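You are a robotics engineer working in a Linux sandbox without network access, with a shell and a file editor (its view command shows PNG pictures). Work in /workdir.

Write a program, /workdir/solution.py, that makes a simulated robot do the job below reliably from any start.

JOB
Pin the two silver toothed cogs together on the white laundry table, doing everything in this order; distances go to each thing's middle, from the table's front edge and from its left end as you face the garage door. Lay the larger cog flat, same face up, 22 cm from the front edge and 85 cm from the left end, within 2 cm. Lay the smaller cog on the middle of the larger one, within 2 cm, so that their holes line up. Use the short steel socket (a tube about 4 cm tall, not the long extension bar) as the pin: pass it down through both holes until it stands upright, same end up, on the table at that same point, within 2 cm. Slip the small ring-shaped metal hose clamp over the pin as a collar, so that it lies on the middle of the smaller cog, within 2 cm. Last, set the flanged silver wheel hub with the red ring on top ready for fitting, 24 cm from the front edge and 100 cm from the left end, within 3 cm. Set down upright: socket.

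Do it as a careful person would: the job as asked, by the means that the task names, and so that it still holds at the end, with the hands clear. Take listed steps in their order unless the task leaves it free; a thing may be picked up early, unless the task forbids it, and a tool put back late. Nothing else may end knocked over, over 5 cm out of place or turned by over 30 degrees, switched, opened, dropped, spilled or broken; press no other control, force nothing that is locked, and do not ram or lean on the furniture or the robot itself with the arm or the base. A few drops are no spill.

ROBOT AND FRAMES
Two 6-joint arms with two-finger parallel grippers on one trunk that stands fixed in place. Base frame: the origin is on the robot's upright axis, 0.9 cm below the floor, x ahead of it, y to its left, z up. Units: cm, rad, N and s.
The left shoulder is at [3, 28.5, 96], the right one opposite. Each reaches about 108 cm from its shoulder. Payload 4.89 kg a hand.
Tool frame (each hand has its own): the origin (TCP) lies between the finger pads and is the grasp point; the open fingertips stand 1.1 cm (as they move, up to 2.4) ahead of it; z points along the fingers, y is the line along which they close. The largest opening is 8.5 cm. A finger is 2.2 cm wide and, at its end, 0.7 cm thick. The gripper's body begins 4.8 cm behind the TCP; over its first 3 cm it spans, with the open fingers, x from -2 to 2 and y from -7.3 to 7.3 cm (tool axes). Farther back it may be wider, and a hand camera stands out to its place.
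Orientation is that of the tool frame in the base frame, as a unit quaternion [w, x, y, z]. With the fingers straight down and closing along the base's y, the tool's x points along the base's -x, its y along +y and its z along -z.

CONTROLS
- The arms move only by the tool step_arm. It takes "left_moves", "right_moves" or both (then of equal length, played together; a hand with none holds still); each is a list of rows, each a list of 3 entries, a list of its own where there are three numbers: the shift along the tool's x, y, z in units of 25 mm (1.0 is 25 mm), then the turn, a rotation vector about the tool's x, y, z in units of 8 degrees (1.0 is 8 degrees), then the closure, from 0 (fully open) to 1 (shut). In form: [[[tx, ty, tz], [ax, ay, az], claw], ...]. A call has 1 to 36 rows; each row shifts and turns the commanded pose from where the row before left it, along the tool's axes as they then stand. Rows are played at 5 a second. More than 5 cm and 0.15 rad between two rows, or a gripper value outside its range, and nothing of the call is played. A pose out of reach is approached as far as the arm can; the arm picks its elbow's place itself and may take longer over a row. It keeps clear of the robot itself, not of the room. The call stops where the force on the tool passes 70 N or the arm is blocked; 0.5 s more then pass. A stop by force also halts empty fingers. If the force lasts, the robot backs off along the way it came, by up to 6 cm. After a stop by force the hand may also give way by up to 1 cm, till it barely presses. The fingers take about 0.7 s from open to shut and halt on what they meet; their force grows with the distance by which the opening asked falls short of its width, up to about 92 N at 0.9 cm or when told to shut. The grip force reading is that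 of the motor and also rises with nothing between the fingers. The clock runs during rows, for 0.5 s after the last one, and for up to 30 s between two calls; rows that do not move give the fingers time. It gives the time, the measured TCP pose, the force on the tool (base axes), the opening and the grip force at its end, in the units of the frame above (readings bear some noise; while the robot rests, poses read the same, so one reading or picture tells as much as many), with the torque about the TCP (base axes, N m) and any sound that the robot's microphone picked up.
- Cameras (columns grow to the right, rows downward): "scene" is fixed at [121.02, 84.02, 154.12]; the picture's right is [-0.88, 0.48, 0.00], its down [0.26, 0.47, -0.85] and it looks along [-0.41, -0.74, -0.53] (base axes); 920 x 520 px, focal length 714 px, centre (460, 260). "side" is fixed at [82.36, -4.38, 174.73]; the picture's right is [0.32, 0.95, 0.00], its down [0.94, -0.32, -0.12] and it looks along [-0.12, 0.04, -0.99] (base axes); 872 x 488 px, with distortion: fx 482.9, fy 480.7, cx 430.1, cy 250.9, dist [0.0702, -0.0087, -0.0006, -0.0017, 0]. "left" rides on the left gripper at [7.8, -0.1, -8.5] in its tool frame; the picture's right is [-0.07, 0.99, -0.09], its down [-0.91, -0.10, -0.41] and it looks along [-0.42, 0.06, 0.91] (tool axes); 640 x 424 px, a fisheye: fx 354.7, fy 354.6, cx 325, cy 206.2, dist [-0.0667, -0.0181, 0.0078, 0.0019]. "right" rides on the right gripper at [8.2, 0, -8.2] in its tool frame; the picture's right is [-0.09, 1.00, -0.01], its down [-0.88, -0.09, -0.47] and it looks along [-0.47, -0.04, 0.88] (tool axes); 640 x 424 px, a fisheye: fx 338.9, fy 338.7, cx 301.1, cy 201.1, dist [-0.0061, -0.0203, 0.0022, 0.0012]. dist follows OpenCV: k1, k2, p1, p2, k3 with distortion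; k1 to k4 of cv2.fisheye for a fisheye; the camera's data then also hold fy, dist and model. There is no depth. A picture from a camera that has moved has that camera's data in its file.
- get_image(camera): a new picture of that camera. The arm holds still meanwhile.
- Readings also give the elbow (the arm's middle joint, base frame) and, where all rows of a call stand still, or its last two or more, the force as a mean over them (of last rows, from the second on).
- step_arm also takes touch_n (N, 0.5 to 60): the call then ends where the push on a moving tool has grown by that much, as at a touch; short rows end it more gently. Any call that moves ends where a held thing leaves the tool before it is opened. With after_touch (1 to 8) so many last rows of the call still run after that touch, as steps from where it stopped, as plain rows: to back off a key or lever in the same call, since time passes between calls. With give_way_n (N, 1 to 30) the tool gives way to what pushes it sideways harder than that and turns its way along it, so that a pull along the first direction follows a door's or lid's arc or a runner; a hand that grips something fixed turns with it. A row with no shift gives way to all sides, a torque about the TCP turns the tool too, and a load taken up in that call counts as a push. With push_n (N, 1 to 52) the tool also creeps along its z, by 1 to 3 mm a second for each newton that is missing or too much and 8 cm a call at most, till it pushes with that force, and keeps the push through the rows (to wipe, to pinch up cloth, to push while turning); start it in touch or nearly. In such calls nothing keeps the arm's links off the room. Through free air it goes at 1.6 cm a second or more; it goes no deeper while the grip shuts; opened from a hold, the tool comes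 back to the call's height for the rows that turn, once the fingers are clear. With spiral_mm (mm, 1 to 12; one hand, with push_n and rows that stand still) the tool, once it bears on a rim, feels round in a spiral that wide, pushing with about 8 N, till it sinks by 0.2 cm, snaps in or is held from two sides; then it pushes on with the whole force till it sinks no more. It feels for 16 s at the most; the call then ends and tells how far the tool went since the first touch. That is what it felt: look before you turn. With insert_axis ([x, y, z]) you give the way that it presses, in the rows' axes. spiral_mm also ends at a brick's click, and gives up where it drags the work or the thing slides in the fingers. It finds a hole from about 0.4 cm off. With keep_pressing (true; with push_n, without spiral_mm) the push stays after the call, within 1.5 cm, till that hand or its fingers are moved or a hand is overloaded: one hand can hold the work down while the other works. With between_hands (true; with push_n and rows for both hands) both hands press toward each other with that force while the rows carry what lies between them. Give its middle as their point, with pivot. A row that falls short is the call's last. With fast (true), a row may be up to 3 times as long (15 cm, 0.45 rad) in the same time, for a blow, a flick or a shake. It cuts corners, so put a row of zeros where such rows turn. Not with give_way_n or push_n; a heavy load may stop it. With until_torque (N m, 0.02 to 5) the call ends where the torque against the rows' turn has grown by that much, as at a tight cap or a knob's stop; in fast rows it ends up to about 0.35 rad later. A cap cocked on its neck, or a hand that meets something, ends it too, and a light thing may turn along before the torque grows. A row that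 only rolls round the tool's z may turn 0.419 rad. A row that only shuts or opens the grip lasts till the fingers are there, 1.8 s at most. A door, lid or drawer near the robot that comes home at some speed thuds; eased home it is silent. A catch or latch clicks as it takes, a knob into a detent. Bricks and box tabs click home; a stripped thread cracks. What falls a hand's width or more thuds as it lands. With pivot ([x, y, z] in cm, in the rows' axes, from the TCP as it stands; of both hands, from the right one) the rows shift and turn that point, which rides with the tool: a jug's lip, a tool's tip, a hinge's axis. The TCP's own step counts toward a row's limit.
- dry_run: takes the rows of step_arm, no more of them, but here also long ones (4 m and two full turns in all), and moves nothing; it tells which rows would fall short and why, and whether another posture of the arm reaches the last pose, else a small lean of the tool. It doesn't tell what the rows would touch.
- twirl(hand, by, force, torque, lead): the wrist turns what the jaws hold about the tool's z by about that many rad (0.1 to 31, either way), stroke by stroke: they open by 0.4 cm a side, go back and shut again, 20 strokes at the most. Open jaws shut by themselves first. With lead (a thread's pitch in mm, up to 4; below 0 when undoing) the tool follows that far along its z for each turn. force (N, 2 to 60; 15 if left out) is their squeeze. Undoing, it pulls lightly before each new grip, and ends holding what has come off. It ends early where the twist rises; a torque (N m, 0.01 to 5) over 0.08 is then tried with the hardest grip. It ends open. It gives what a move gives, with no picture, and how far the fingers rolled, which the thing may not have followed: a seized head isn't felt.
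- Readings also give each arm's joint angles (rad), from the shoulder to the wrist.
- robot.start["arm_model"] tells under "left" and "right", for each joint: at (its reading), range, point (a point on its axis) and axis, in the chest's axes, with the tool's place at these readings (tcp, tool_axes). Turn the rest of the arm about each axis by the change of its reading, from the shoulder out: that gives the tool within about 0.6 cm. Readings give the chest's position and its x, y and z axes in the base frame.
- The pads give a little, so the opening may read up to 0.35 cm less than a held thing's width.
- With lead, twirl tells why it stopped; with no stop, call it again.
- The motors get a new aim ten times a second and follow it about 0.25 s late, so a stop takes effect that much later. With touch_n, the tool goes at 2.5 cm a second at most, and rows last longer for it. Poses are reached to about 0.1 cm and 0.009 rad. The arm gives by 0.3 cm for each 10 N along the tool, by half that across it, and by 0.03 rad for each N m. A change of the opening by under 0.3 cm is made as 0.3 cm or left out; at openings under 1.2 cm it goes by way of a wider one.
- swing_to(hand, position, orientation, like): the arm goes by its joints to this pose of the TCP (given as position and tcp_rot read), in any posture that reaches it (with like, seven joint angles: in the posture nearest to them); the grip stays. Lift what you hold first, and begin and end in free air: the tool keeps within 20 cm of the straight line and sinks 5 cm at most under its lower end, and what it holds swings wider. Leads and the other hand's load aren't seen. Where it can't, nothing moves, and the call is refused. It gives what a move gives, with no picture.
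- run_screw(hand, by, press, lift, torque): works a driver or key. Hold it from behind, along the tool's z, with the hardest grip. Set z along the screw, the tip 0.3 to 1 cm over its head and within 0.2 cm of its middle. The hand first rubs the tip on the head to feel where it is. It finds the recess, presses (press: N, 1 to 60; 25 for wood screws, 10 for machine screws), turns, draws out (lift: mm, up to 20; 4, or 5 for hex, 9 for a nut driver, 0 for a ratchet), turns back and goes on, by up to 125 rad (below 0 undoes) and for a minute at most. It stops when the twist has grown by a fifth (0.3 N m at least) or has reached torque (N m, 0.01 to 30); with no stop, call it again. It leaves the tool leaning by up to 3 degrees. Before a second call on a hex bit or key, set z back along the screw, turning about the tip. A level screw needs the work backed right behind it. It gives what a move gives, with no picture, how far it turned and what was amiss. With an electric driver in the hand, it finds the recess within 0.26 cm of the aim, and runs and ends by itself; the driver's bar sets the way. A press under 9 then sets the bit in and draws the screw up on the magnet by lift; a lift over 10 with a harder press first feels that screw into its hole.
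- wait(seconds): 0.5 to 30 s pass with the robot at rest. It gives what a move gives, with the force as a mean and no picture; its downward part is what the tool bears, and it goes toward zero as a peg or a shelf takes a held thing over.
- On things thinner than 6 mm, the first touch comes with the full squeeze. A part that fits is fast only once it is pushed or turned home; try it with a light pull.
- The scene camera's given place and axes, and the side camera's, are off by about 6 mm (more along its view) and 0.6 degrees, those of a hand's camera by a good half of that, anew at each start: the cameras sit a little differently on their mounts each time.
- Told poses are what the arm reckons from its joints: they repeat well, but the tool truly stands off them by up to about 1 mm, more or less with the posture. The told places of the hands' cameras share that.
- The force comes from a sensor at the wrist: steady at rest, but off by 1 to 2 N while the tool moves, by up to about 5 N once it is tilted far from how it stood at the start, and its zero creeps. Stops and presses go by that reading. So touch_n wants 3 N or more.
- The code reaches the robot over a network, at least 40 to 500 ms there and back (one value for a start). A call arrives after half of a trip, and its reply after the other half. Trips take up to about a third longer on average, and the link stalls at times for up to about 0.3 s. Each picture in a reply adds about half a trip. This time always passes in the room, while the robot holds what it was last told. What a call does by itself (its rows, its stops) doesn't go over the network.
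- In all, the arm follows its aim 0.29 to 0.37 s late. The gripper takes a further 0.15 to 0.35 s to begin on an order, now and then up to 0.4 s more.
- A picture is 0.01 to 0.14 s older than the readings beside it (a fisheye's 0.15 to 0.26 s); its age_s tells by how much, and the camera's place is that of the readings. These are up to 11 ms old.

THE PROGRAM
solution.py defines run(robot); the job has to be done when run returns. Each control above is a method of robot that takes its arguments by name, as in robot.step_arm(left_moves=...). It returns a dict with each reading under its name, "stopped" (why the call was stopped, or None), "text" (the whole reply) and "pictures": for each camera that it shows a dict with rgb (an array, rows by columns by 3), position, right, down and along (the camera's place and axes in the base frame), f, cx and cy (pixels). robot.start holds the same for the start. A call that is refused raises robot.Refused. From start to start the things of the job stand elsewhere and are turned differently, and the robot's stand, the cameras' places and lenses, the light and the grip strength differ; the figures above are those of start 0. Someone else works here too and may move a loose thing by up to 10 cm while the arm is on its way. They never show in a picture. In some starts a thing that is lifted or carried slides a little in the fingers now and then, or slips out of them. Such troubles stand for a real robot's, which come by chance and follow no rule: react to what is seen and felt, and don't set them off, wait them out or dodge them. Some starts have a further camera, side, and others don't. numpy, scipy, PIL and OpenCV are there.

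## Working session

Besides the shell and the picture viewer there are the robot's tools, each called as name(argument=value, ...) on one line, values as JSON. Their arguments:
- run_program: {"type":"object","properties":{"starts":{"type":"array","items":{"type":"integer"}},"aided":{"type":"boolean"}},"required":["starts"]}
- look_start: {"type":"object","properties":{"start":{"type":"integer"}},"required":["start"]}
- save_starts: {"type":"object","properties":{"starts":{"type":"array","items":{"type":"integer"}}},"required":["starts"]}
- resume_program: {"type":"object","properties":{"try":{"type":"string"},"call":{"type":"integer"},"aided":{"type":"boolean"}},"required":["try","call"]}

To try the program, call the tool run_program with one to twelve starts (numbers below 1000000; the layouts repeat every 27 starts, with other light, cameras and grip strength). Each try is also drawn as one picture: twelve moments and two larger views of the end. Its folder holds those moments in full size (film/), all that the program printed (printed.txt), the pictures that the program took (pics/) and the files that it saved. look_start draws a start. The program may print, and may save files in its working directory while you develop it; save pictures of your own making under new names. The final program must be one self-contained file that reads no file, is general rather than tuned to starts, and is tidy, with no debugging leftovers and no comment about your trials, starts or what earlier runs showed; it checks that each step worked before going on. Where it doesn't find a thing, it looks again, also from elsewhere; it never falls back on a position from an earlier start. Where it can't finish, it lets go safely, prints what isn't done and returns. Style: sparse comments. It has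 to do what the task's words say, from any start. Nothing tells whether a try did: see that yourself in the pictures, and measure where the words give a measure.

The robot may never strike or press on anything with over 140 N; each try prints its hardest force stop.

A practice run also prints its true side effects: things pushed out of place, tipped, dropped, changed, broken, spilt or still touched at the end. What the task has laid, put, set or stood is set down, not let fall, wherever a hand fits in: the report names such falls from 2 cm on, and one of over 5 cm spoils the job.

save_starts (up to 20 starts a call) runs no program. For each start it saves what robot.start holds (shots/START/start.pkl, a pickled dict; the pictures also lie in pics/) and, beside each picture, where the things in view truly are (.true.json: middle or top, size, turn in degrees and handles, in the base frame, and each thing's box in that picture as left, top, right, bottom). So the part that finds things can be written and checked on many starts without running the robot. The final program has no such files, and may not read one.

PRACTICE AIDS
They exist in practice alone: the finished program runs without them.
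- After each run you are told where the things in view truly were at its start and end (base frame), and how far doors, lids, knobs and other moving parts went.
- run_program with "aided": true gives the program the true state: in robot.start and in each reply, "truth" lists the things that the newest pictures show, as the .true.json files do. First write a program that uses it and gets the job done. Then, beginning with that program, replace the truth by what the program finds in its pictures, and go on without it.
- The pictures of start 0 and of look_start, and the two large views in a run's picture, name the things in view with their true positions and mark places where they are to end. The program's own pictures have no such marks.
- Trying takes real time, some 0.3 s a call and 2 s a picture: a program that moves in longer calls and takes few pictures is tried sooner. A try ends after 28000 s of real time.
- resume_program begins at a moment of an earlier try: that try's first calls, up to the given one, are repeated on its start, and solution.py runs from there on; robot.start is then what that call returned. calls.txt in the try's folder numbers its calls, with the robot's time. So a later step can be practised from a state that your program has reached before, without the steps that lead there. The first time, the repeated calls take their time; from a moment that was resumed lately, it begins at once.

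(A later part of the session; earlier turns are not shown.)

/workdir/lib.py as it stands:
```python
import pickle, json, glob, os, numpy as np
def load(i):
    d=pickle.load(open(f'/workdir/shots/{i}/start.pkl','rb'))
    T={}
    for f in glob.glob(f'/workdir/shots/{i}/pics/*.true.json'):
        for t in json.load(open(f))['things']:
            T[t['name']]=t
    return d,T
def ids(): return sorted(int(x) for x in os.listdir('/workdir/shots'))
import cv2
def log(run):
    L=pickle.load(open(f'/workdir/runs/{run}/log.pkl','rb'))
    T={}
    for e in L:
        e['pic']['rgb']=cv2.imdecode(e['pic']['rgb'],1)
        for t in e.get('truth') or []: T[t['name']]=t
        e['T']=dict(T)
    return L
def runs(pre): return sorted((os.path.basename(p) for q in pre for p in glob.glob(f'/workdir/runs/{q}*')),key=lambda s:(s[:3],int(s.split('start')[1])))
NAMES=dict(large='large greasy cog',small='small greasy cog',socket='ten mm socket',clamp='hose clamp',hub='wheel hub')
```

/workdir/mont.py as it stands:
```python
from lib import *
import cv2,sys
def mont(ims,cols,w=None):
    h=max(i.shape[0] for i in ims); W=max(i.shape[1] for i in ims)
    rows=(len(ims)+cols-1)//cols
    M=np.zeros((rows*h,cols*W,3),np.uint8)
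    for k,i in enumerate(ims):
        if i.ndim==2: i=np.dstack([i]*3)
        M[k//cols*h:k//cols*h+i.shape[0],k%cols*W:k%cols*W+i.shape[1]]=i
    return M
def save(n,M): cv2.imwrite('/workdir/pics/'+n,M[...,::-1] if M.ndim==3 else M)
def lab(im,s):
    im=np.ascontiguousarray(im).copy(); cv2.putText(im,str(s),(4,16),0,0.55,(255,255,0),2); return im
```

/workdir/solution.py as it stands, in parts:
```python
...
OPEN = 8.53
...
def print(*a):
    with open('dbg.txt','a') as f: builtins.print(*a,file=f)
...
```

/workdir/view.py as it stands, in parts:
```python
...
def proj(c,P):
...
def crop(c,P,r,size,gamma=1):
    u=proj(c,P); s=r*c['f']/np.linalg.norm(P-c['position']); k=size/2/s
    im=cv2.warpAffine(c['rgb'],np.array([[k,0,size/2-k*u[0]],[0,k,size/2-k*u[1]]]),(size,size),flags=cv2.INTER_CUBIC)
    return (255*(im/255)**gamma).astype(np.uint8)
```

View /workdir/pics/m.png

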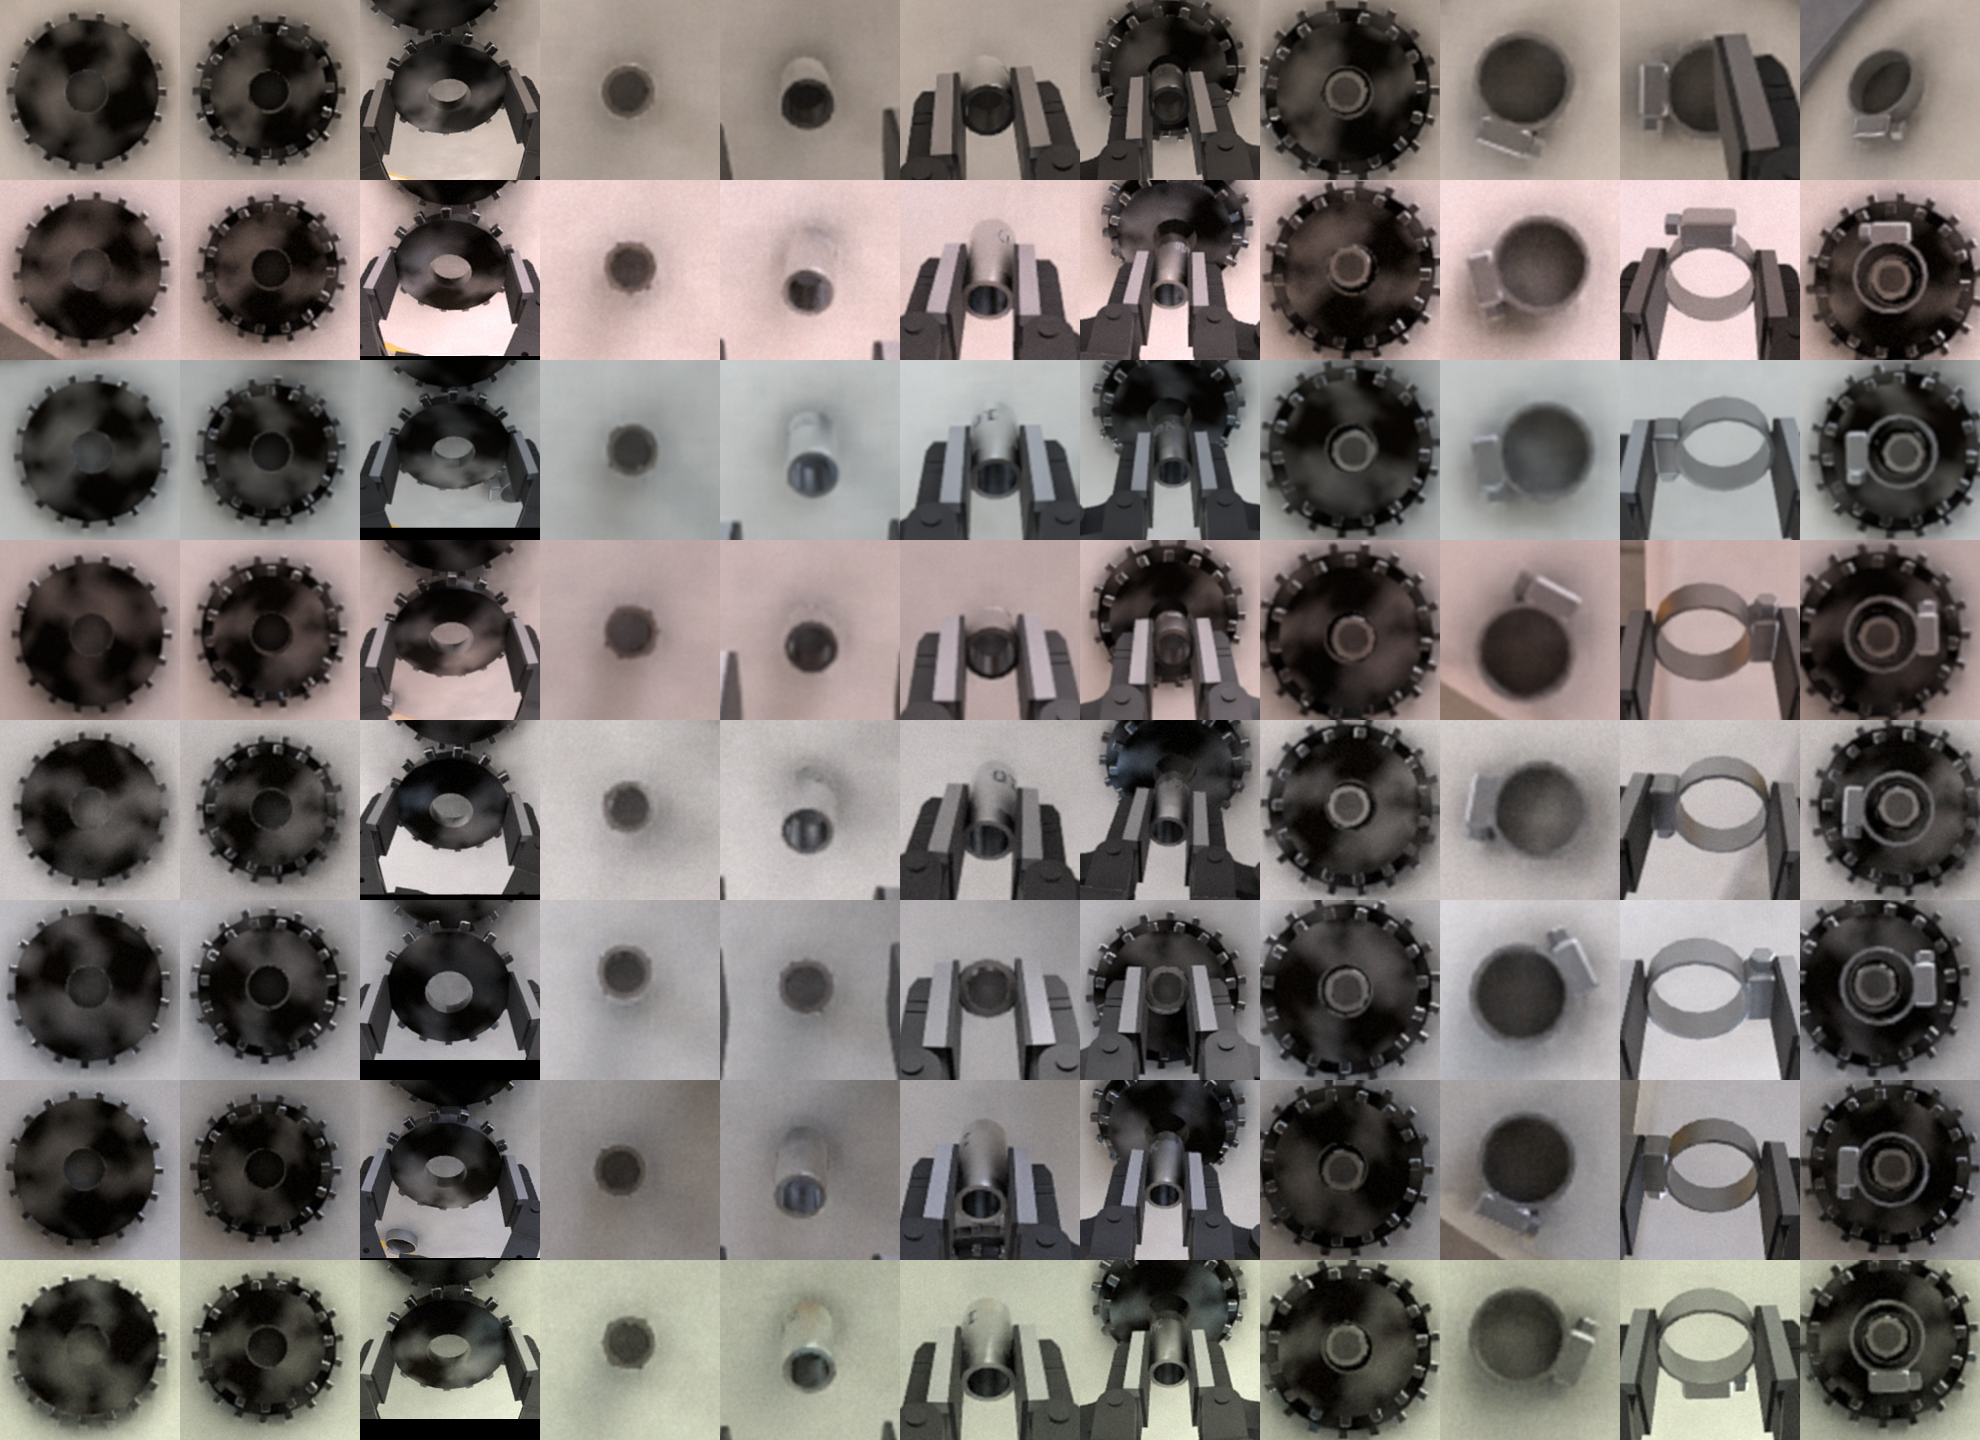

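```bash
cd /workdir; cat > geo.py <<'E'
from mont import *; from view import *
from scipy.optimize import minimize
from scipy.ndimage import map_coordinates as mc
def samp(g,u): return mc(g,[u[...,1],u[...,0]],order=1)
acc={}
a=np.linspace(0,2*np.pi,180,endpoint=False); D=np.c_[np.cos(a),np.sin(a),0*a]
offs=[]
for r in runs(['005','006']):
    L={e['tag']:e for e in log(r)}
    o=[]
    for n,rad,h in (('large',3.65,.9),('small',2.85,.9),('socket',.85,3.8),('clamp',1.5,1.2),('hub',3.6,.5)):
        e=L['top '+NAMES[n]]; t=e['T'][NAMES[n]]; c=e['pic']; g=cv2.GaussianBlur(c['rgb'].mean(2),(0,0),.8)
        P=np.array([*t['centre'][:2],t['foot_top_z'][0]+h]); y=np.radians(t['yaw'])
        if n=='clamp': P[:2]-=.43*np.array([np.cos(y),np.sin(y)])
        f=lambda d,w=.08:-(samp(g,proj(c,P+[*d[:2],0]+(rad+d[2]+w)*D))-samp(g,proj(c,P+[*d[:2],0]+(rad+d[2]-w)*D))).mean()
        b=min(([x,yy,0] for x in np.arange(-1,1,.1) for yy in np.arange(-1,1,.1)),key=lambda d:f(d,.15))
        b=minimize(f,b,method='Nelder-Mead',options=dict(initial_simplex=np.array(b)+np.r_[np.zeros((1,3)),.05*np.eye(3)])).x; o+=[*b[:2],rad+b[2]]
        S={'socket':2.25,'clamp':3}.get(n,4.5)
        u,v=np.meshgrid(np.linspace(-S,S,451),np.linspace(S,-S,451))
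        Q=P+[*b[:2],0]+u[...,None]*[np.cos(y),np.sin(y),0]+v[...,None]*[-np.sin(y),np.cos(y),0]
        U=proj(c,Q).astype(np.float32); acc.setdefault(n,[]).append(cv2.remap(c['rgb'],U,None,cv2.INTER_CUBIC))
    print(r,np.round(o,2).tolist())
ims=[np.clip(np.mean(v,0)*1.4,0,255).astype(np.uint8) for v in acc.values()]
L=pickle.load(open('runs/003_start0/log.pkl','rb'))
ims.append(crop(L[2][1]['pictures']['right'],np.array([74.7,-8.8,77.3]),4.6,451,.6))
ims.append(crop(L[15][1]['pictures']['right'],np.array([95.5,-.3,78.8]),3,451))
ims.append(crop(L[13][1]['pictures']['right'],np.array([83.5,11.9,77.5]),3,451))
save('m.png',mont(ims,4))
E
python3 geo.py
```

```text
005_start0 [-0.78, -0.31, 3.71, -0.17, 0.17, 3.16, -0.05, 0.07, 0.76, -0.33, 0.25, 1.42, 0.64, -0.39, 3.24]
005_start4 [0.05, 0.02, 3.88, 0.07, 0.07, 3.11, 0.08, 0.01, 0.77, 0.15, 0.1, 1.48, 0.06, 0.02, 3.49]
005_start6 [-0.06, 0.47, 3.7, -0.1, -0.1, 2.83, -0.36, 0.04, 0.59, -1.0, -1.0, 1.5, -0.38, 0.25, 3.7]
006_start1 [0.05, 0.72, 3.96, 0.06, 1.03, 2.85, -0.13, 0.57, 0.62, -0.34, 0.8, 1.52, 0.15, 0.78, 3.62]
006_start2 [0.01, -0.12, 3.87, 0.05, -0.0, 3.11, 0.08, 0.02, 0.76, 0.0, -0.14, 1.49, -0.15, -0.11, 3.44]
006_start3 [-0.19, -0.13, 3.96, -0.24, -0.01, 3.2, -0.0, 0.01, 0.8, -0.34, -0.22, 1.53, 0.19, -0.1, 3.62]
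006_start5 [0.04, -0.08, 4.04, 0.02, -0.07, 3.23, 0.05, -0.05, 0.79, -0.01, -0.07, 1.54, 0.03, -0.13, 3.63]
006_start7 [0.06, 0.32, 4.04, -0.11, 0.42, 3.24, 0.03, 0.39, 0.79, 0.01, 0.28, 1.51, 0.05, 0.18, 3.54]
006_start8 [0.07, -0.05, 3.9, 0.39, 0.21, 2.81, 0.04, 0.12, 0.71, 0.13, 0.07, 1.45, 0.04, 0.02, 3.48]
006_start9 [0.12, 0.39, 3.98, 0.02, 0.47, 3.2, 0.03, 0.41, 0.79, -0.06, 0.38, 1.54, 0.24, 0.38, 3.58]
006_start10 [-0.01, 0.12, 3.93, 0.04, 0.05, 3.15, 0.16, 0.1, 0.7, 0.02, 0.12, 1.47, 0.3, 0.14, 3.67]
006_start11 [0.09, 0.18, 4.07, 0.06, 0.37, 3.25, 0.21, 0.45, 0.8, 0.11, -0.02, 1.45, 0.15, -0.07, 3.48]
006_start12 [-0.1, 0.35, 3.9, -0.28, 0.34, 3.11, -0.2, 0.3, 0.75, -0.2, 0.25, 1.43, -0.1, 0.34, 3.5]
006_start14 [0.04, 0.04, 3.9, 0.02, -0.03, 3.13, 0.02, 0.03, 0.78, 0.03, -0.08, 1.52, 0.01, 0.07, 3.5]
006_start16 [0.3, 0.02, 3.96, 0.24, 0.15, 3.15, 0.26, 0.03, 0.78, 0.39, -0.1, 1.49, 0.17, 0.03, 3.55]
```

View /workdir/pics/m.png

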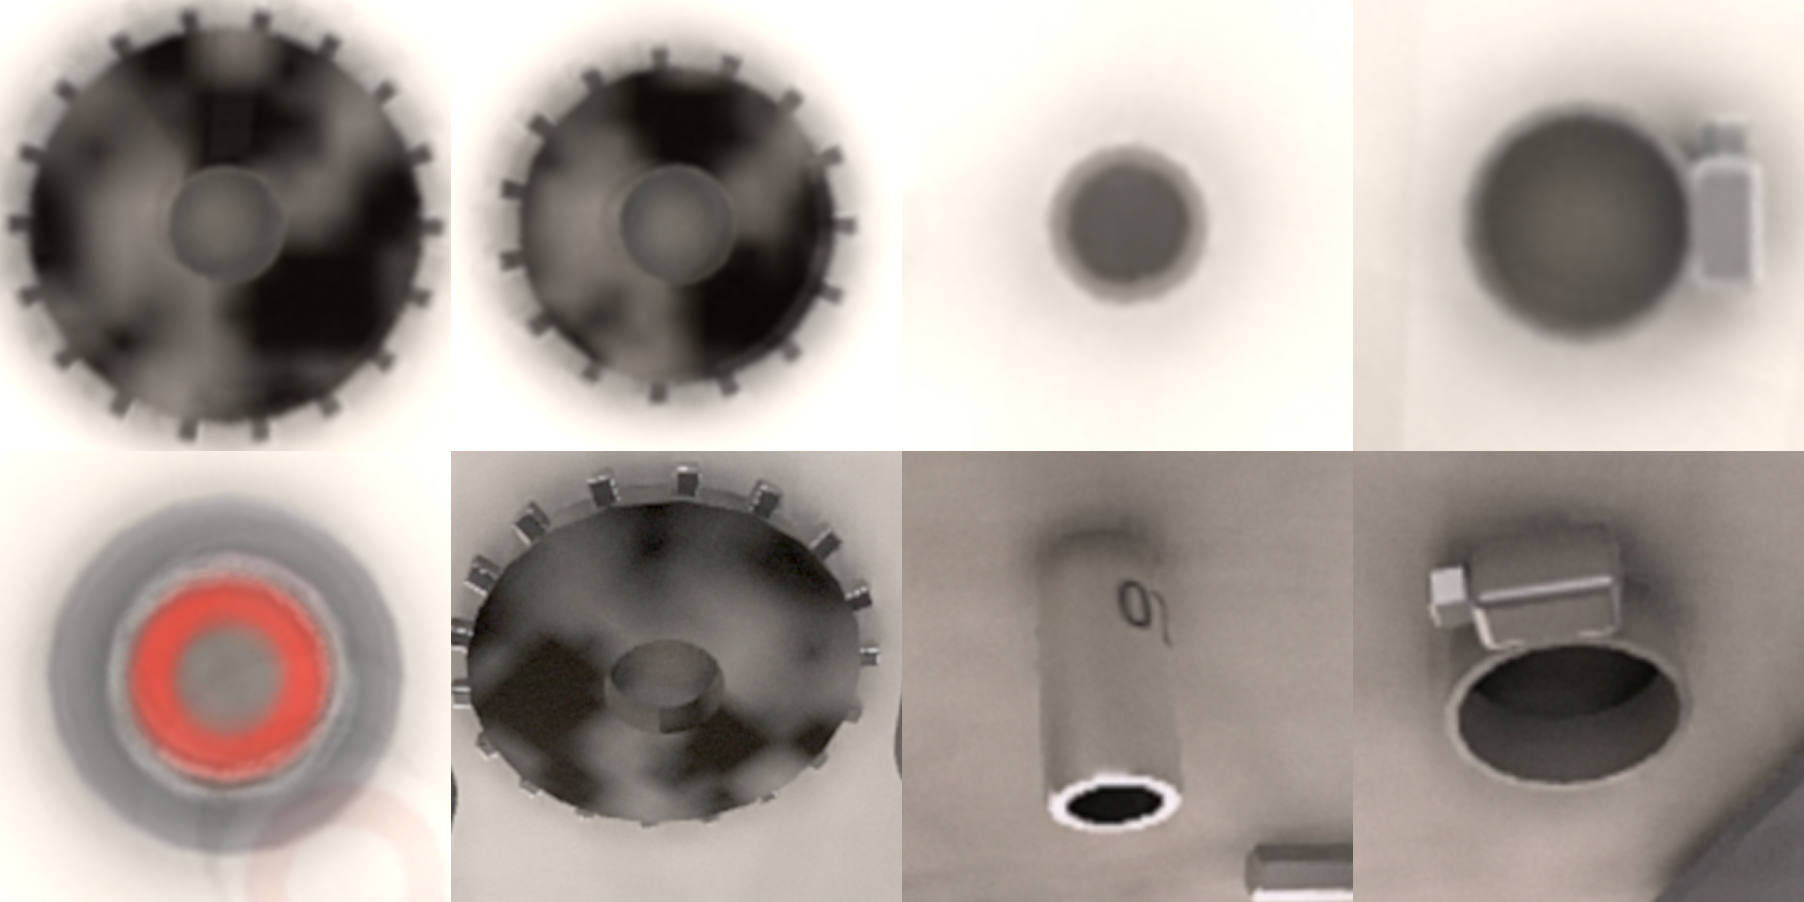

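```bash
cd /workdir; cp solution.py collect.py; mkdir -p src; cat > src/a_vision.py <<'E'
"""Pins two cogs together with a socket and a hose clamp, then sets the wheel hub beside them.

Lengths are in cm and angles in rad, in the base frame. A thing's place is the middle of its foot.
"""
from dataclasses import dataclass
from itertools import product

import cv2
import numpy as np
from scipy import ndimage
from scipy.optimize import least_squares, minimize
from scipy.spatial.transform import Rotation

DEG = np.pi / 180
UP = np.array([0.0, 0.0, 1.0])


@dataclass(frozen=True)
class Kind:
    name: str
    radius: float
    height: float
    room: float
    grip_width: float
    grip_height: float


LARGE = Kind('larger cog', 3.97, 0.9, 4.3, 7.9, 0.15)
SMALL = Kind('smaller cog', 3.17, 0.9, 3.5, 6.3, 0.18)
SOCKET = Kind('socket', 0.8, 3.8, 0.9, 1.73, 2.05)
CLAMP = Kind('hose clamp', 1.5, 1.2, 2.5, 3.3, 0.2)
HUB = Kind('wheel hub', 1.45, 6.25, 3.6, 5.1, 1.8)
KINDS = (LARGE, SMALL, SOCKET, CLAMP, HUB)
BORE = 1.16


class Trouble(Exception):
    pass


def rot(vector):
    return cv2.Rodrigues(np.asarray(vector, float))[0]


def rotvec(matrix):
    return Rotation.from_matrix(matrix).as_rotvec()


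def level(angle):
    return np.stack([np.cos(angle), np.sin(angle), np.zeros_like(angle, float)], -1)


def spokes(count):
    return level(np.arange(count) * 2 * np.pi / count)


def apart(a, b):
    return np.linalg.norm((a - b)[..., :2], axis=-1)


def grid(centre, half, step):
    ticks = np.arange(-round(half / step), round(half / step) + 1) * step
    x, y = np.meshgrid(ticks, ticks, indexing='ij')
    return centre + np.stack([x, y, 0 * x], -1)


class View:
    """A picture and its camera; mount is the camera's shift and turn against its told place."""

    def __init__(self, picture, mount=np.zeros(6)):
        self.picture = picture
        self.focal = np.array([picture['f'], picture.get('fy', picture['f'])])
        self.centre = np.array([picture['cx'], picture['cy']])
        self.dist = picture.get('dist', np.zeros(5))
        self.fisheye = picture.get('model') == 'fisheye'
        self.remount(mount)
        rgb = cv2.GaussianBlur(np.asarray(picture['rgb'], np.float32), (0, 0), 0.8)
        self.rgb = rgb / np.percentile(rgb[::4, ::4], 65, axis=(0, 1)).astype(np.float32)
        self.gray = self.rgb.mean(2)
        self.red = (self.rgb[..., 0] - self.rgb[..., 1:].max(2)) / (self.rgb[..., 0] + 0.2)
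        self.usable = np.ones(self.gray.shape, np.float32)
        if self.fisheye:
            rows, columns = np.indices(self.gray.shape)
            off_axis = np.hypot(columns - self.centre[0], rows - self.centre[1]) / self.focal[0]
            rim = (off_axis > 0.75) & (self.gray < 0.06)
            self.usable[ndimage.binary_dilation(rim, iterations=8) & (off_axis > 0.85)] = 0

    def remount(self, mount):
        told = np.array([self.picture[axis] for axis in ('right', 'down', 'along')]).T
        self.eye = self.picture['position'] + told @ mount[:3]
        self.axes = told @ rot(mount[3:])

    def project(self, points):
        x, y, z = np.moveaxis((points - self.eye) @ self.axes, -1, 0)
        k = self.dist
        if self.fisheye:
            r = np.hypot(x, y) + 1e-9
            angle = np.minimum(np.arctan2(r, z), 1.4)
            s = angle * angle
            scale = angle * (1 + s * (k[0] + s * (k[1] + s * (k[2] + s * k[3])))) / r
            u, v = x * scale, y * scale
        else:
            u, v = np.clip([x, y] / np.maximum(z, 1e-3), -1.5, 1.5)
            s = u * u + v * v
            scale = 1 + s * (k[0] + s * (k[1] + s * k[4]))
            u, v = (u * scale + 2 * k[2] * u * v + k[3] * (s + 2 * u * u),
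                    v * scale + 2 * k[3] * u * v + k[2] * (s + 2 * v * v))
        return np.stack([u, v], -1) * self.focal + self.centre

    def read(self, layer, points):
        return pixels(layer, self.project(points))

    def sees(self, points):
        return pixels(self.usable, self.project(points), 'constant') > 0.99

    def across(self, points, tangents):
        """Pixels of an outline and its unit normals there, which point to the tangents' right."""
        at = self.project(points)
        along = self.project(points + 0.01 * tangents) - at
        return at, along[..., ::-1] * [-1, 1] / (np.linalg.norm(along, axis=-1, keepdims=True) + 1e-12)

    def contrast(self, points, tangents, reach=1.0, layer=None):
        layer = self.gray if layer is None else layer
        at, normal = self.across(points, tangents)
        return pixels(layer, at + reach * normal) - pixels(layer, at - reach * normal)


def pixels(layer, at, mode='nearest'):
    return ndimage.map_coordinates(layer, [at[..., 1], at[..., 0]], order=1, mode=mode)


def circle(centres, radius, count=72, axes=np.eye(3)):
    """Points and tangents; seen from above, the contrast across them is outside minus inside."""
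    out = spokes(count)
    return centres[..., None, :] + radius * out @ axes.T, np.cross(UP, out) @ axes.T


def climb(score, start, steps):
    start = np.asarray(start, float)
    simplex = np.vstack([start, start + np.diag(steps)])
    best = minimize(lambda x: -score(x), start, method='Nelder-Mead',
                    options=dict(initial_simplex=simplex, xatol=2e-3, fatol=1e-4))
    return best.x, -best.fun


def rim_score(view, kind, tops, scale=1.0, reach=1.0, count=72):
    """How much of a dark disc's outline (the hub: of its red ring) shows at these places, up to 1."""
    outline = circle(tops, kind.radius * scale, count)
    if kind is HUB:
        inner = circle(tops, 0.55 * kind.radius * scale, count)
        return (np.tanh(-view.contrast(*outline, reach + 1, view.red) / 0.15).mean(-1)
                + np.tanh(view.contrast(*inner, reach + 1, view.red) / 0.15).mean(-1)) / 2
    return np.tanh(view.contrast(*outline, reach) / (0.15 + 0.1 * reach)).mean(-1)


def fit_rim(view, kind, guess, half=2.0):
    """Place, size against the usual one, and score of a thing seen from about straight above."""
    top = guess + kind.height * UP
    step = 0.007 * np.linalg.norm(view.eye - top)
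    tops = grid(top, half, step).reshape(-1, 3)
    top = tops[np.argmax(rim_score(view, kind, tops, reach=4.0, count=40))]
    x = [0, 0, 1]
    for reach in (3.0, 1.2):
        x, score = climb(lambda x: rim_score(view, kind, top + [x[0], x[1], 0], x[2], reach, 160),
                         x, [0.05, 0.05, 0.02])
    return top + [x[0], x[1], -kind.height], x[2], score


def rim_pixels(view, top, radius):
    """Where a dark disc's outline truly runs in the picture, and its normals."""
    at, normal = view.across(*circle(top, radius, 180))
    shifts = np.arange(-3.5, 3.6, 0.125)
    profile = pixels(view.gray, at[:, None] + shifts[:, None] * normal[:, None])
    slope = ndimage.gaussian_filter1d(profile, 5, axis=1, order=1, mode='nearest')
    shift = shifts[slope.argmax(1)]
    good = (np.abs(shift) < 1.6) & (slope.max(1) > 0.6 * np.median(slope.max(1)))
    return at + shift[:, None] * normal, normal, good


def calibrate(sightings, kind):
    """A hand camera's mount and the cog's place, from (view, place, size) of one cog seen in many poses."""
    edges = [rim_pixels(view, place + kind.height * UP, kind.radius * size) for view, place, size in sightings]

    def misses(x):
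        parts = []
        for (view, _, _), (at, normal, good) in zip(sightings, edges):
            view.remount(x[:6])
            model = view.project(circle(x[6:9] + kind.height * UP, x[9], len(at))[0])
            parts.append((((model - at) * normal).sum(1) + x[10])[good])
        return parts

    def residuals(x):
        prior = np.r_[x[:3] / 0.35, x[3:6] / 0.007, (x[9] - kind.radius) / 0.1, x[10] / 0.3]
        return np.r_[np.concatenate(misses(x)), prior]

    start = np.r_[np.zeros(6), np.median([place for _, place, _ in sightings], axis=0), kind.radius, 0]
    x = least_squares(residuals, start, x_scale='jac').x
    x = least_squares(residuals, x, x_scale='jac', loss='soft_l1', f_scale=0.5).x
    calibrate.x = x
    return x[:6], x[6:9], [np.median(np.abs(part)) for part in misses(x)]
E
cat > t_cal.py <<'E'
import sys; sys.path.insert(0,'src')
from a_vision import *; from lib import *
np.set_printoptions(precision=2,suppress=True,linewidth=220)
K=dict(large=LARGE,small=SMALL,socket=SOCKET,clamp=CLAMP,hub=HUB)
def foot(e,n):
    t=e['T'][NAMES[n]]; P=np.array([*t['centre'][:2],t['foot_top_z'][0]])
    return P-.42*level(np.float64(t['yaw']*DEG)) if n=='clamp' else P
if __name__=='__main__':
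  M={}
  for r in runs(['005','006']):
    L=log(r); S=[]
    for e in L:
        if e['tag']=='cal':
            v=View(e['pic']); p,s,sc=fit_rim(v,LARGE,foot(e,'large')); S.append((v,p,s)); tr=foot(e,'large')
    m,p,res=calibrate(S,LARGE); M[r]=m
    o=[]
    E={e['tag']:e for e in L}
    for n in ('small','socket','clamp','hub'):
        e=E['top '+NAMES[n]]; f=foot(e,n); q,s,sc=fit_rim(View(e['pic'],m),K[n],np.r_[f[:2],p[2]]); o.append(np.r_[(q-f)[:2],s,sc])
    print(r[9:],m[:3],m[3:]/DEG,p-tr,calibrate.x[9:],round(max(res),2),*o)
  pickle.dump(M,open('mounts.pkl','wb'))
E
time python3 t_cal.py
```

```text
0 [ 0.    0.   -0.09] [-0.    0.6   0.47] [-0.05 -0.08 -0.09] [3.97 0.35] 4.6 [-0.01  0.    1.01  0.63] [ 0.06 -0.09  0.98  0.65] [-0.18  0.09  0.95  0.63] [ 0.02 -0.05  0.99  0.99]
4 [ 0.02  0.06 -0.45] [-0.17 -0.06  0.2 ] [-0.02  0.   -0.01] [ 3.99 -0.13] 4.55 [-0.03  0.02  1.    0.58] [-0.01 -0.03  0.99  0.66] [0.06 0.07 1.01 0.6 ] [-0.03  0.    0.99  0.99]
6 [ 1.08  1.3  -2.48] [ 2.04 -1.37  1.6 ] [0.56 0.28 1.29] [ 4.93 -9.57] 0.99 [-2.28 -0.6   1.14  0.41] [-1.77 -1.05  0.77  0.9 ] [ 0.33 -1.43  0.92  0.04] [-1.78 -0.7   1.01  0.99]
1 [ 0.78  0.38 -0.97] [-0.28 -0.02  1.63] [-0.22 -0.18 -0.16] [ 4.24 -0.35] 3.99 [-0.04 -0.18  1.06  0.57] [-0.03 -0.34  0.82  0.6 ] [-0.19 -0.04  1.07  0.48] [-0.13 -0.13  1.05  0.99]
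2 [-0.35  0.07 -0.38] [ 0.26  0.46 -0.08] [-0.13 -0.03 -0.18] [ 4.02 -0.23] 5.57 [-0.05  0.12  1.01  0.59] [-0.05  0.16  0.99  0.63] [-0.05 -0.    1.03  0.51] [-0.01  0.11  0.99  0.99]
3 [-0.27 -0.1  -0.02] [ 0.04  0.11 -0.24] [-0.18  0.05 -0.03] [4.   0.03] 4.99 [-0.29  0.25  1.01  0.58] [-0.03  0.27  1.01  0.66] [-0.37  0.04  1.02  0.64] [0.09 0.17 1.   0.98]
5 [-0.07  0.16  0.28] [ 0.41 -0.01 -0.03] [-0.02 -0.07 -0.03] [3.98 0.19] 6.44 [-0.04 -0.04  1.01  0.61] [-0.03 -0.03  0.99  0.65] [-0.07 -0.03  1.02  0.56] [-0.   -0.09  0.99  0.99]
7 [ 0.06  0.21 -0.08] [-0.54  0.4   0.99] [-0.25 -0.12 -0.3 ] [ 4.23 -1.44] 4.58 [-0.3  -0.01  1.04  0.56] [-0.26  0.1   0.91  0.49] [-0.31 -0.05  1.02  0.48] [-0.12 -0.1   1.03  0.99]
8 [-0.1   0.14 -0.32] [0.11 0.1  0.43] [-0.01 -0.04 -0.08] [ 4.01 -0.04] 6.59 [-0.02  0.03  1.01  0.55] [-0.07  0.16  0.92  0.62] [0.04 0.15 0.98 0.48] [-0.02  0.13  0.99  0.99]
9 [0.19 0.19 0.17] [-0.31  0.16  0.  ] [-0.07  0.05  0.06] [3.94 0.43] 4.57 [-0.02  0.07  1.    0.62] [-0.02  0.04  0.99  0.72] [-0.11 -0.02  1.02  0.59] [ 0.06 -0.01  0.98  0.99]
10 [ 0.24  0.11 -0.74] [-0.51  0.05  1.32] [-0.2  -0.22 -0.22] [ 4.27 -1.82] 3.55 [-0.04 -0.28  1.04  0.63] [ 0.09 -0.17  0.92  0.59] [-0.01 -0.19  1.03  0.54] [ 0.01 -0.18  1.03  0.99]
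11 [0.2  0.13 0.48] [-0.08  0.04  0.01] [ 0.11 -0.04 -0.07] [3.93 0.88] 2.12 [0.12 0.14 1.01 0.64] [0.34 0.2  0.89 0.54] [ 0.04 -0.14  1.01  0.58] [ 0.18 -0.16  0.99  0.99]
12 [ 0.14 -0.   -0.4 ] [-0.22  0.42  0.52] [-0.02  0.08 -0.06] [3.98 0.09] 4.65 [-0.13  0.09  1.    0.63] [-0.07  0.06  0.99  0.6 ] [-0.08 -0.01  0.97  0.68] [-0.06  0.06  0.98  0.99]
14 [-0.21  0.04 -0.33] [-0.2   0.24  0.24] [-0.16  0.06 -0.06] [3.96 0.51] 3.33 [-0.17 -0.05  1.01  0.63] [-0.16  0.07  1.    0.79] [-0.17 -0.12  1.03  0.63] [-0.17  0.11  0.98  0.99]
16 [ 0.26 -0.78  0.51] [-1.89 -0.09 -0.4 ] [-0.22  0.07 -1.08] [ 4.36 -2.8 ] 4.13 [ 0.36 -0.07  1.03  0.62] [ 0.47 -0.22  1.03  0.72] [ 0.5  -0.33  1.02  0.55] [ 0.36 -0.27  1.02  0.99]
real	0m13.115s
user	0m14.700s
sys	0m0.255s
```

```bash
cd /workdir; cat > t.py <<'E'
from t_cal import *; from mont import *
def over(v,P,rad,pts,size=240,g=1):
    u=v.project(P); s=rad*v.focal[0]/np.linalg.norm(P-v.eye); k=size/2/s
    im=cv2.warpAffine(v.picture['rgb'],np.array([[k,0,size/2-k*u[0]],[0,k,size/2-k*u[1]]]),(size,size),flags=cv2.INTER_CUBIC)
    im=(255*(im/255)**g).astype(np.uint8)
    for q in (v.project(pts.reshape(-1,3))-u)*k+size/2:
        x,y=np.round(q).astype(int)
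        if 0<=x<size and 0<=y<size: im[y:y+2,x:x+2]=(0,255,0)
    return im
if __name__=='__main__':
  ims=[]
  for r in ('005_start0','006_start1','006_start16'):
    for e in log(r):
        if e['tag']=='cal':
            v=View(e['pic']); p,s,sc=fit_rim(v,LARGE,foot(e,'large'))
            ims.append(lab(over(v,p+.9*UP,5.5,circle(p+.9*UP,s*3.97)[0]),f'{s:.2f} {sc:.2f}'))
  save('m.png',mont(ims,8))
E
python3 t.py
```

```text
(no output)
```

View /workdir/pics/m.png

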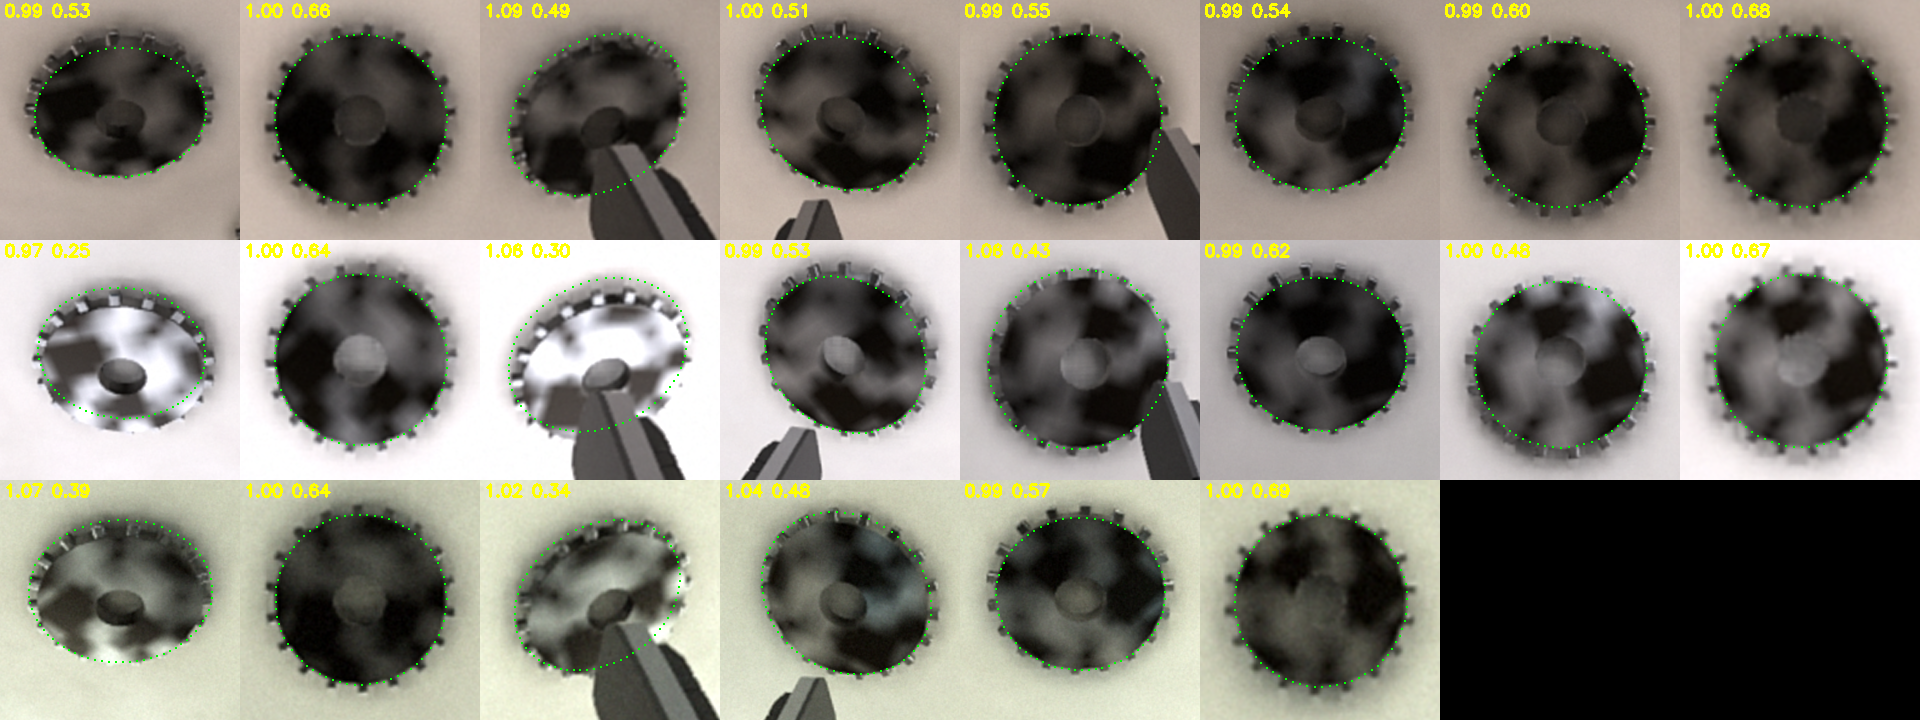

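```bash
cd /workdir; python3 - <<'E'
s=open('src/a_vision.py').read()
s=s.replace('''    def read(self, layer, points):''','''    def hide(self, centres, radii):
        sizes = 1.15 * self.focal[0] * radii / np.linalg.norm(centres - self.eye, axis=1) + 12
        for at, size in zip(self.project(centres), sizes):
            cv2.circle(self.usable, (int(at[0]), int(at[1])), int(size), 0, -1)

    def read(self, layer, points):''')
s+='''

def tip_ahead(width):
    return np.interp(width, [0, 1.7, 4.2, 6.4, OPEN], [2.38, 2.38, 2.18, 1.75, 1.07])


def finger_balls(width):
    """The fingers and the palm as balls in the tool frame: centres and radii."""
    tip, half = tip_ahead(width), width / 2
    side = [(x, half + 0.4, tip - 0.5, 0.55) for x in (-0.6, 0.6)]
    side += [(x, half + 0.7, tip - back, 0.8) for x in (-0.45, 0.45) for back in (1.5, 2.7)]
    side += [(0, half + 1.1, tip - 4.3, 1.5), (0, half * 0.75 + 2.4, tip - 5.7, 1.8),
             (0, half * 0.3 + 4.2, -6.3, 1.9), (0, 1.8, -7.2, 2.2)]
    balls = np.vstack([side, np.array(side) * [1, -1, 1, 1]])
    return balls[:, :3], balls[:, 3]


def blob_map(view, kind, cells):
    """For each cell of a grid on the table, how much the view looks like that thing there; NaN if unseen."""
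    step = cells[1, 0, 0] - cells[0, 0, 0]
    tops = cells + kind.height * UP
    flat = view.read(-view.red if kind is HUB else np.minimum(view.gray, 1.3), tops)
    flat = cv2.GaussianBlur(flat, (0, 0), (0.08 + 0.03 * kind.radius) / step)

    def shifted(by):
        move = np.array([[1, 0, -by[1] / step], [0, 1, -by[0] / step]])
        return cv2.warpAffine(flat, move, flat.shape[::-1], borderMode=cv2.BORDER_REPLICATE)

    inner, outer = (1.1, 2.1) if kind is HUB else (0.93 * kind.radius - 0.45, 1.05 * kind.radius + 0.55)
    steps = np.sort([np.tanh((shifted(outer * d) - shifted(inner * d)) / 0.3) for d in spokes(16)], axis=0)
    return np.where(view.sees(tops), steps[:10].mean(0), np.nan)


def candidates(views, kind, cells, allowed=True, count=4):
    """The likeliest places of a thing, by all views together, as (score, place)."""
    maps = np.array([blob_map(view, kind, cells) for view in views])
    score = np.nansum(np.maximum(maps, 0), axis=0) / (np.isfinite(maps).sum(0) + 0.7) * allowed
    found = []
    for _ in range(count):
        best = np.unravel_index(score.argmax(), score.shape)
        found.append((score[best], cells[best]))
        score[apart(cells, cells[best]) < kind.radius + 2] = 0
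    return found


def first_guess(views):
    """Rough places of the hub and the cogs, at the table height where the views agree best."""
    def at_height(z, centre, half):
        cells = grid(np.array([*centre[:2], z]), half, 0.5)
        options = [candidates(views, kind, cells, count=5) for kind in (LARGE, SMALL, HUB)]
        groups = [(sum(score for score, _ in group), [place for _, place in group]) for group in product(*options)]
        return max(((score * all(6 < apart(places[k], places[k - 1]) < 60 for k in range(3)), places)
                    for score, places in groups), key=lambda found: found[0])

    _, places = max((at_height(z, [60, 0], 110) for z in np.arange(68, 86, 2.5)), key=lambda found: found[0])
    centre = np.mean(places, axis=0)
    return max((at_height(centre[2] + dz, centre, 40) for dz in np.arange(-2, 2.1, 0.5)), key=lambda found: found[0])
'''
s=s.replace("BORE = 1.16","BORE = 1.16\nOPEN = 8.53")
open('src/a_vision.py','w').write(s)
E
cat > t_first.py <<'E'
from t_cal import *
import time
def sv(d,n):
    v=View(d['pictures'][n])
    if n in('left','right'):
        c,r=finger_balls(OPEN); R=Rotation.from_quat(np.roll(d[n+'_tcp_rot'],-1)).as_matrix(); v.hide(d[n+'_position']+c@R.T,r)
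    return v
if __name__=='__main__':
  for i in ids():
    d,T=load(i); t=time.time(); o=[]
    for cams in (('scene','left','right'),('scene','left','right','side')):
        sc,P=first_guess([sv(d,n) for n in cams])
        o+=[sc,P[0][2]-T['laundry table']['top'][2]]+[apart(p,np.array(T[NAMES[n]]['centre'])) for p,n in zip(P,('large','small','hub'))]
    if max(o[2:5]+o[7:])>1.6 or i<2: print(i,np.array(o),round(time.time()-t,1))
E
python3 t_first.py
```

```text
0 [ 1.53 -0.4   0.42  1.04 32.16  1.65 -0.4   1.11  0.68 32.3 ] 13.5
1 [ 1.64  8.    6.97  9.34  6.98  1.43  0.5   0.17  0.52 34.87] 13.3
6 [ 1.41  7.9  10.74 12.38 18.64  1.32 -1.6  18.5  33.79 38.75] 12.6
7 [ 1.62 10.1   7.48  9.75  5.19  1.18 -1.4  25.48 23.43  1.97] 13.2
8 [ 1.39  8.4   9.25 10.2   7.69  1.28 -1.6   0.58  0.29  0.43] 13.3
9 [ 1.58 -0.5  31.35 30.54  0.77  1.68  0.    0.43  0.63  0.85] 13.0
10 [ 1.62  8.6   6.18  8.6   4.13  1.71 -0.9   0.69  0.84  0.87] 13.4
13 [ 1.27 -2.2   0.85  1.26  1.16  1.25 -1.7  24.59  0.83 46.73] 12.3
15 [ 1.52 -0.3   0.13  0.33  0.66  1.79 -0.3   0.47  0.55 42.48] 13.9
16 [ 1.43 -1.4   0.3   0.66  1.8   1.64 -0.4   0.55  1.01  1.01] 13.8
17 [ 1.52 10.2   5.44  5.55  2.87  1.66  3.7   1.24  1.49  0.77] 14.0
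18 [ 1.27  8.6   5.2   4.17  4.17  1.63  0.1  24.91 22.6   0.11] 13.6
20 [ 1.51 -0.8   0.53  1.11  1.98  1.46  0.2  69.07  0.6  54.16] 14.1
22 [ 1.63 -0.6  31.   30.56  0.88  1.72 -1.6   0.92  0.68  0.3 ] 13.1
23 [1.57 7.3  6.   6.13 3.42 1.65 1.3  0.39 0.29 0.27] 12.2
24 [ 1.42  1.    2.01  0.59  2.25  1.64 -1.5   1.    0.64  0.41] 13.0
26 [ 1.63 -0.5   0.91  0.87 52.53  1.44 -0.5   1.    0.66  0.98] 12.7
29 [ 1.42  3.1   4.09  3.77  3.45  1.45  0.1   0.11  0.48 37.74] 12.7
30 [ 1.63 -0.7  30.01 30.84  0.33  1.82 -0.7  30.34 31.02  0.11] 12.5
33 [ 1.32 -0.6   0.3   0.26  1.14  1.5  -0.1  64.6   0.76 41.77] 12.7
34 [ 1.53  0.1  25.2  24.2   1.97  1.74  0.6   0.73  0.3  44.83] 12.3
35 [ 1.62  7.9   2.89  2.58  1.58  1.12  4.4  55.15 46.16  1.14] 12.0
43 [ 1.5  -0.9   0.49  0.65  2.71  1.46 -0.9   0.3   0.55  2.48] 12.1
54 [1.61 0.6  0.57 1.96 1.27 1.46 1.1  0.42 0.03 0.91] 11.9
```

```bash
cd /workdir; python3 - <<'E'
s=open('src/a_vision.py').read()
a=s.index("    inner, outer = (1.1, 2.1)"); b=s.index("def candidates")
s=s[:a]+'''    if kind is HUB:
        inner, outer, unit, worst = 1.1, 2.2, 0.15, 6
    elif kind in COGS:
        inner, outer, unit, worst = kind.radius - 0.35, kind.radius + 0.9, 0.5, 10
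    else:
        inner, outer, unit, worst = kind.radius - 0.55, kind.radius + 0.6, 0.35, 10
    steps = np.sort([np.tanh((shifted(outer * d) - shifted(inner * d)) / unit) for d in spokes(16)], axis=0)
    return np.where(view.sees(tops), steps[:worst].mean(0), np.nan)


'''+s[b:]
s=s.replace("(np.isfinite(maps).sum(0) + 0.7)","(0.3 * np.isfinite(maps).sum(0) + 0.7 * len(views))")
s=s.replace("KINDS = (LARGE,","COGS = (LARGE, SMALL)\nKINDS = (LARGE,")
open('src/a_vision.py','w').write(s)
E
sed -i 's/>1.6 or/>2.5 or/' t_first.py; timeout 570 python3 t_first.py
```

```text
0 [ 1.39 -0.4   0.75  0.72  3.54  1.46 -0.4   0.75  0.72  0.58] 10.9
1 [ 1.22 -0.5   1.16  0.72  0.93  1.11 -0.5   0.81  0.3   1.12] 10.8
20 [ 1.07 -1.8   2.17  1.93  3.26  1.18 -0.8   0.69  0.95  0.35] 11.0
29 [ 1.08 -0.4   0.57  0.99 37.99  1.1   0.1   0.48  0.48  0.34] 11.6
35 [1.06 8.9  3.37 3.18 1.83 0.75 8.9  3.37 3.18 1.83] 10.9
43 [ 1.18 -0.9   0.47  0.79  2.55  1.21 -0.9   0.3   0.55  2.59] 11.1
```

```bash
cd /workdir; cat > t2.py <<'E'
from t_cal import *; from mont import *
def table(e):
    tb=e['T']['laundry table']; a=np.float64((tb['yaw']+90)*DEG); n=level(a); l=level(a+np.pi/2); c=np.array(tb['top'])
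    return c-37*n+85*l,n,l
if __name__=='__main__':
  ims=[]
  for r in ('005_start4','006_start2','006_start16','006_start8','006_start14'):
    L=log(r); c,n,l=table(L[0])
    for e,k in ((L[0],0),(L[3],0),(L[7],0),(L[4],1),(L[5],1)):
        v=View(e['pic']); u,w=np.meshgrid(np.linspace(-20,20,380),np.linspace(-4,4,161))
        P=c-85*l+u[...,None]*l+w[...,None]*n if k==0 else c+18*n+u[...,None]*n-w[...,None]*l
        im=cv2.remap(e['pic']['rgb'],v.project(P).astype(np.float32),None,cv2.INTER_CUBIC); im[80,::8]=(255,0,0); im[::20,:6]=0; ims.append(lab(im,r[9:]+e['side']))
  save('m.png',mont(ims,5))
E
python3 t2.py
```

```text
(no output)
```

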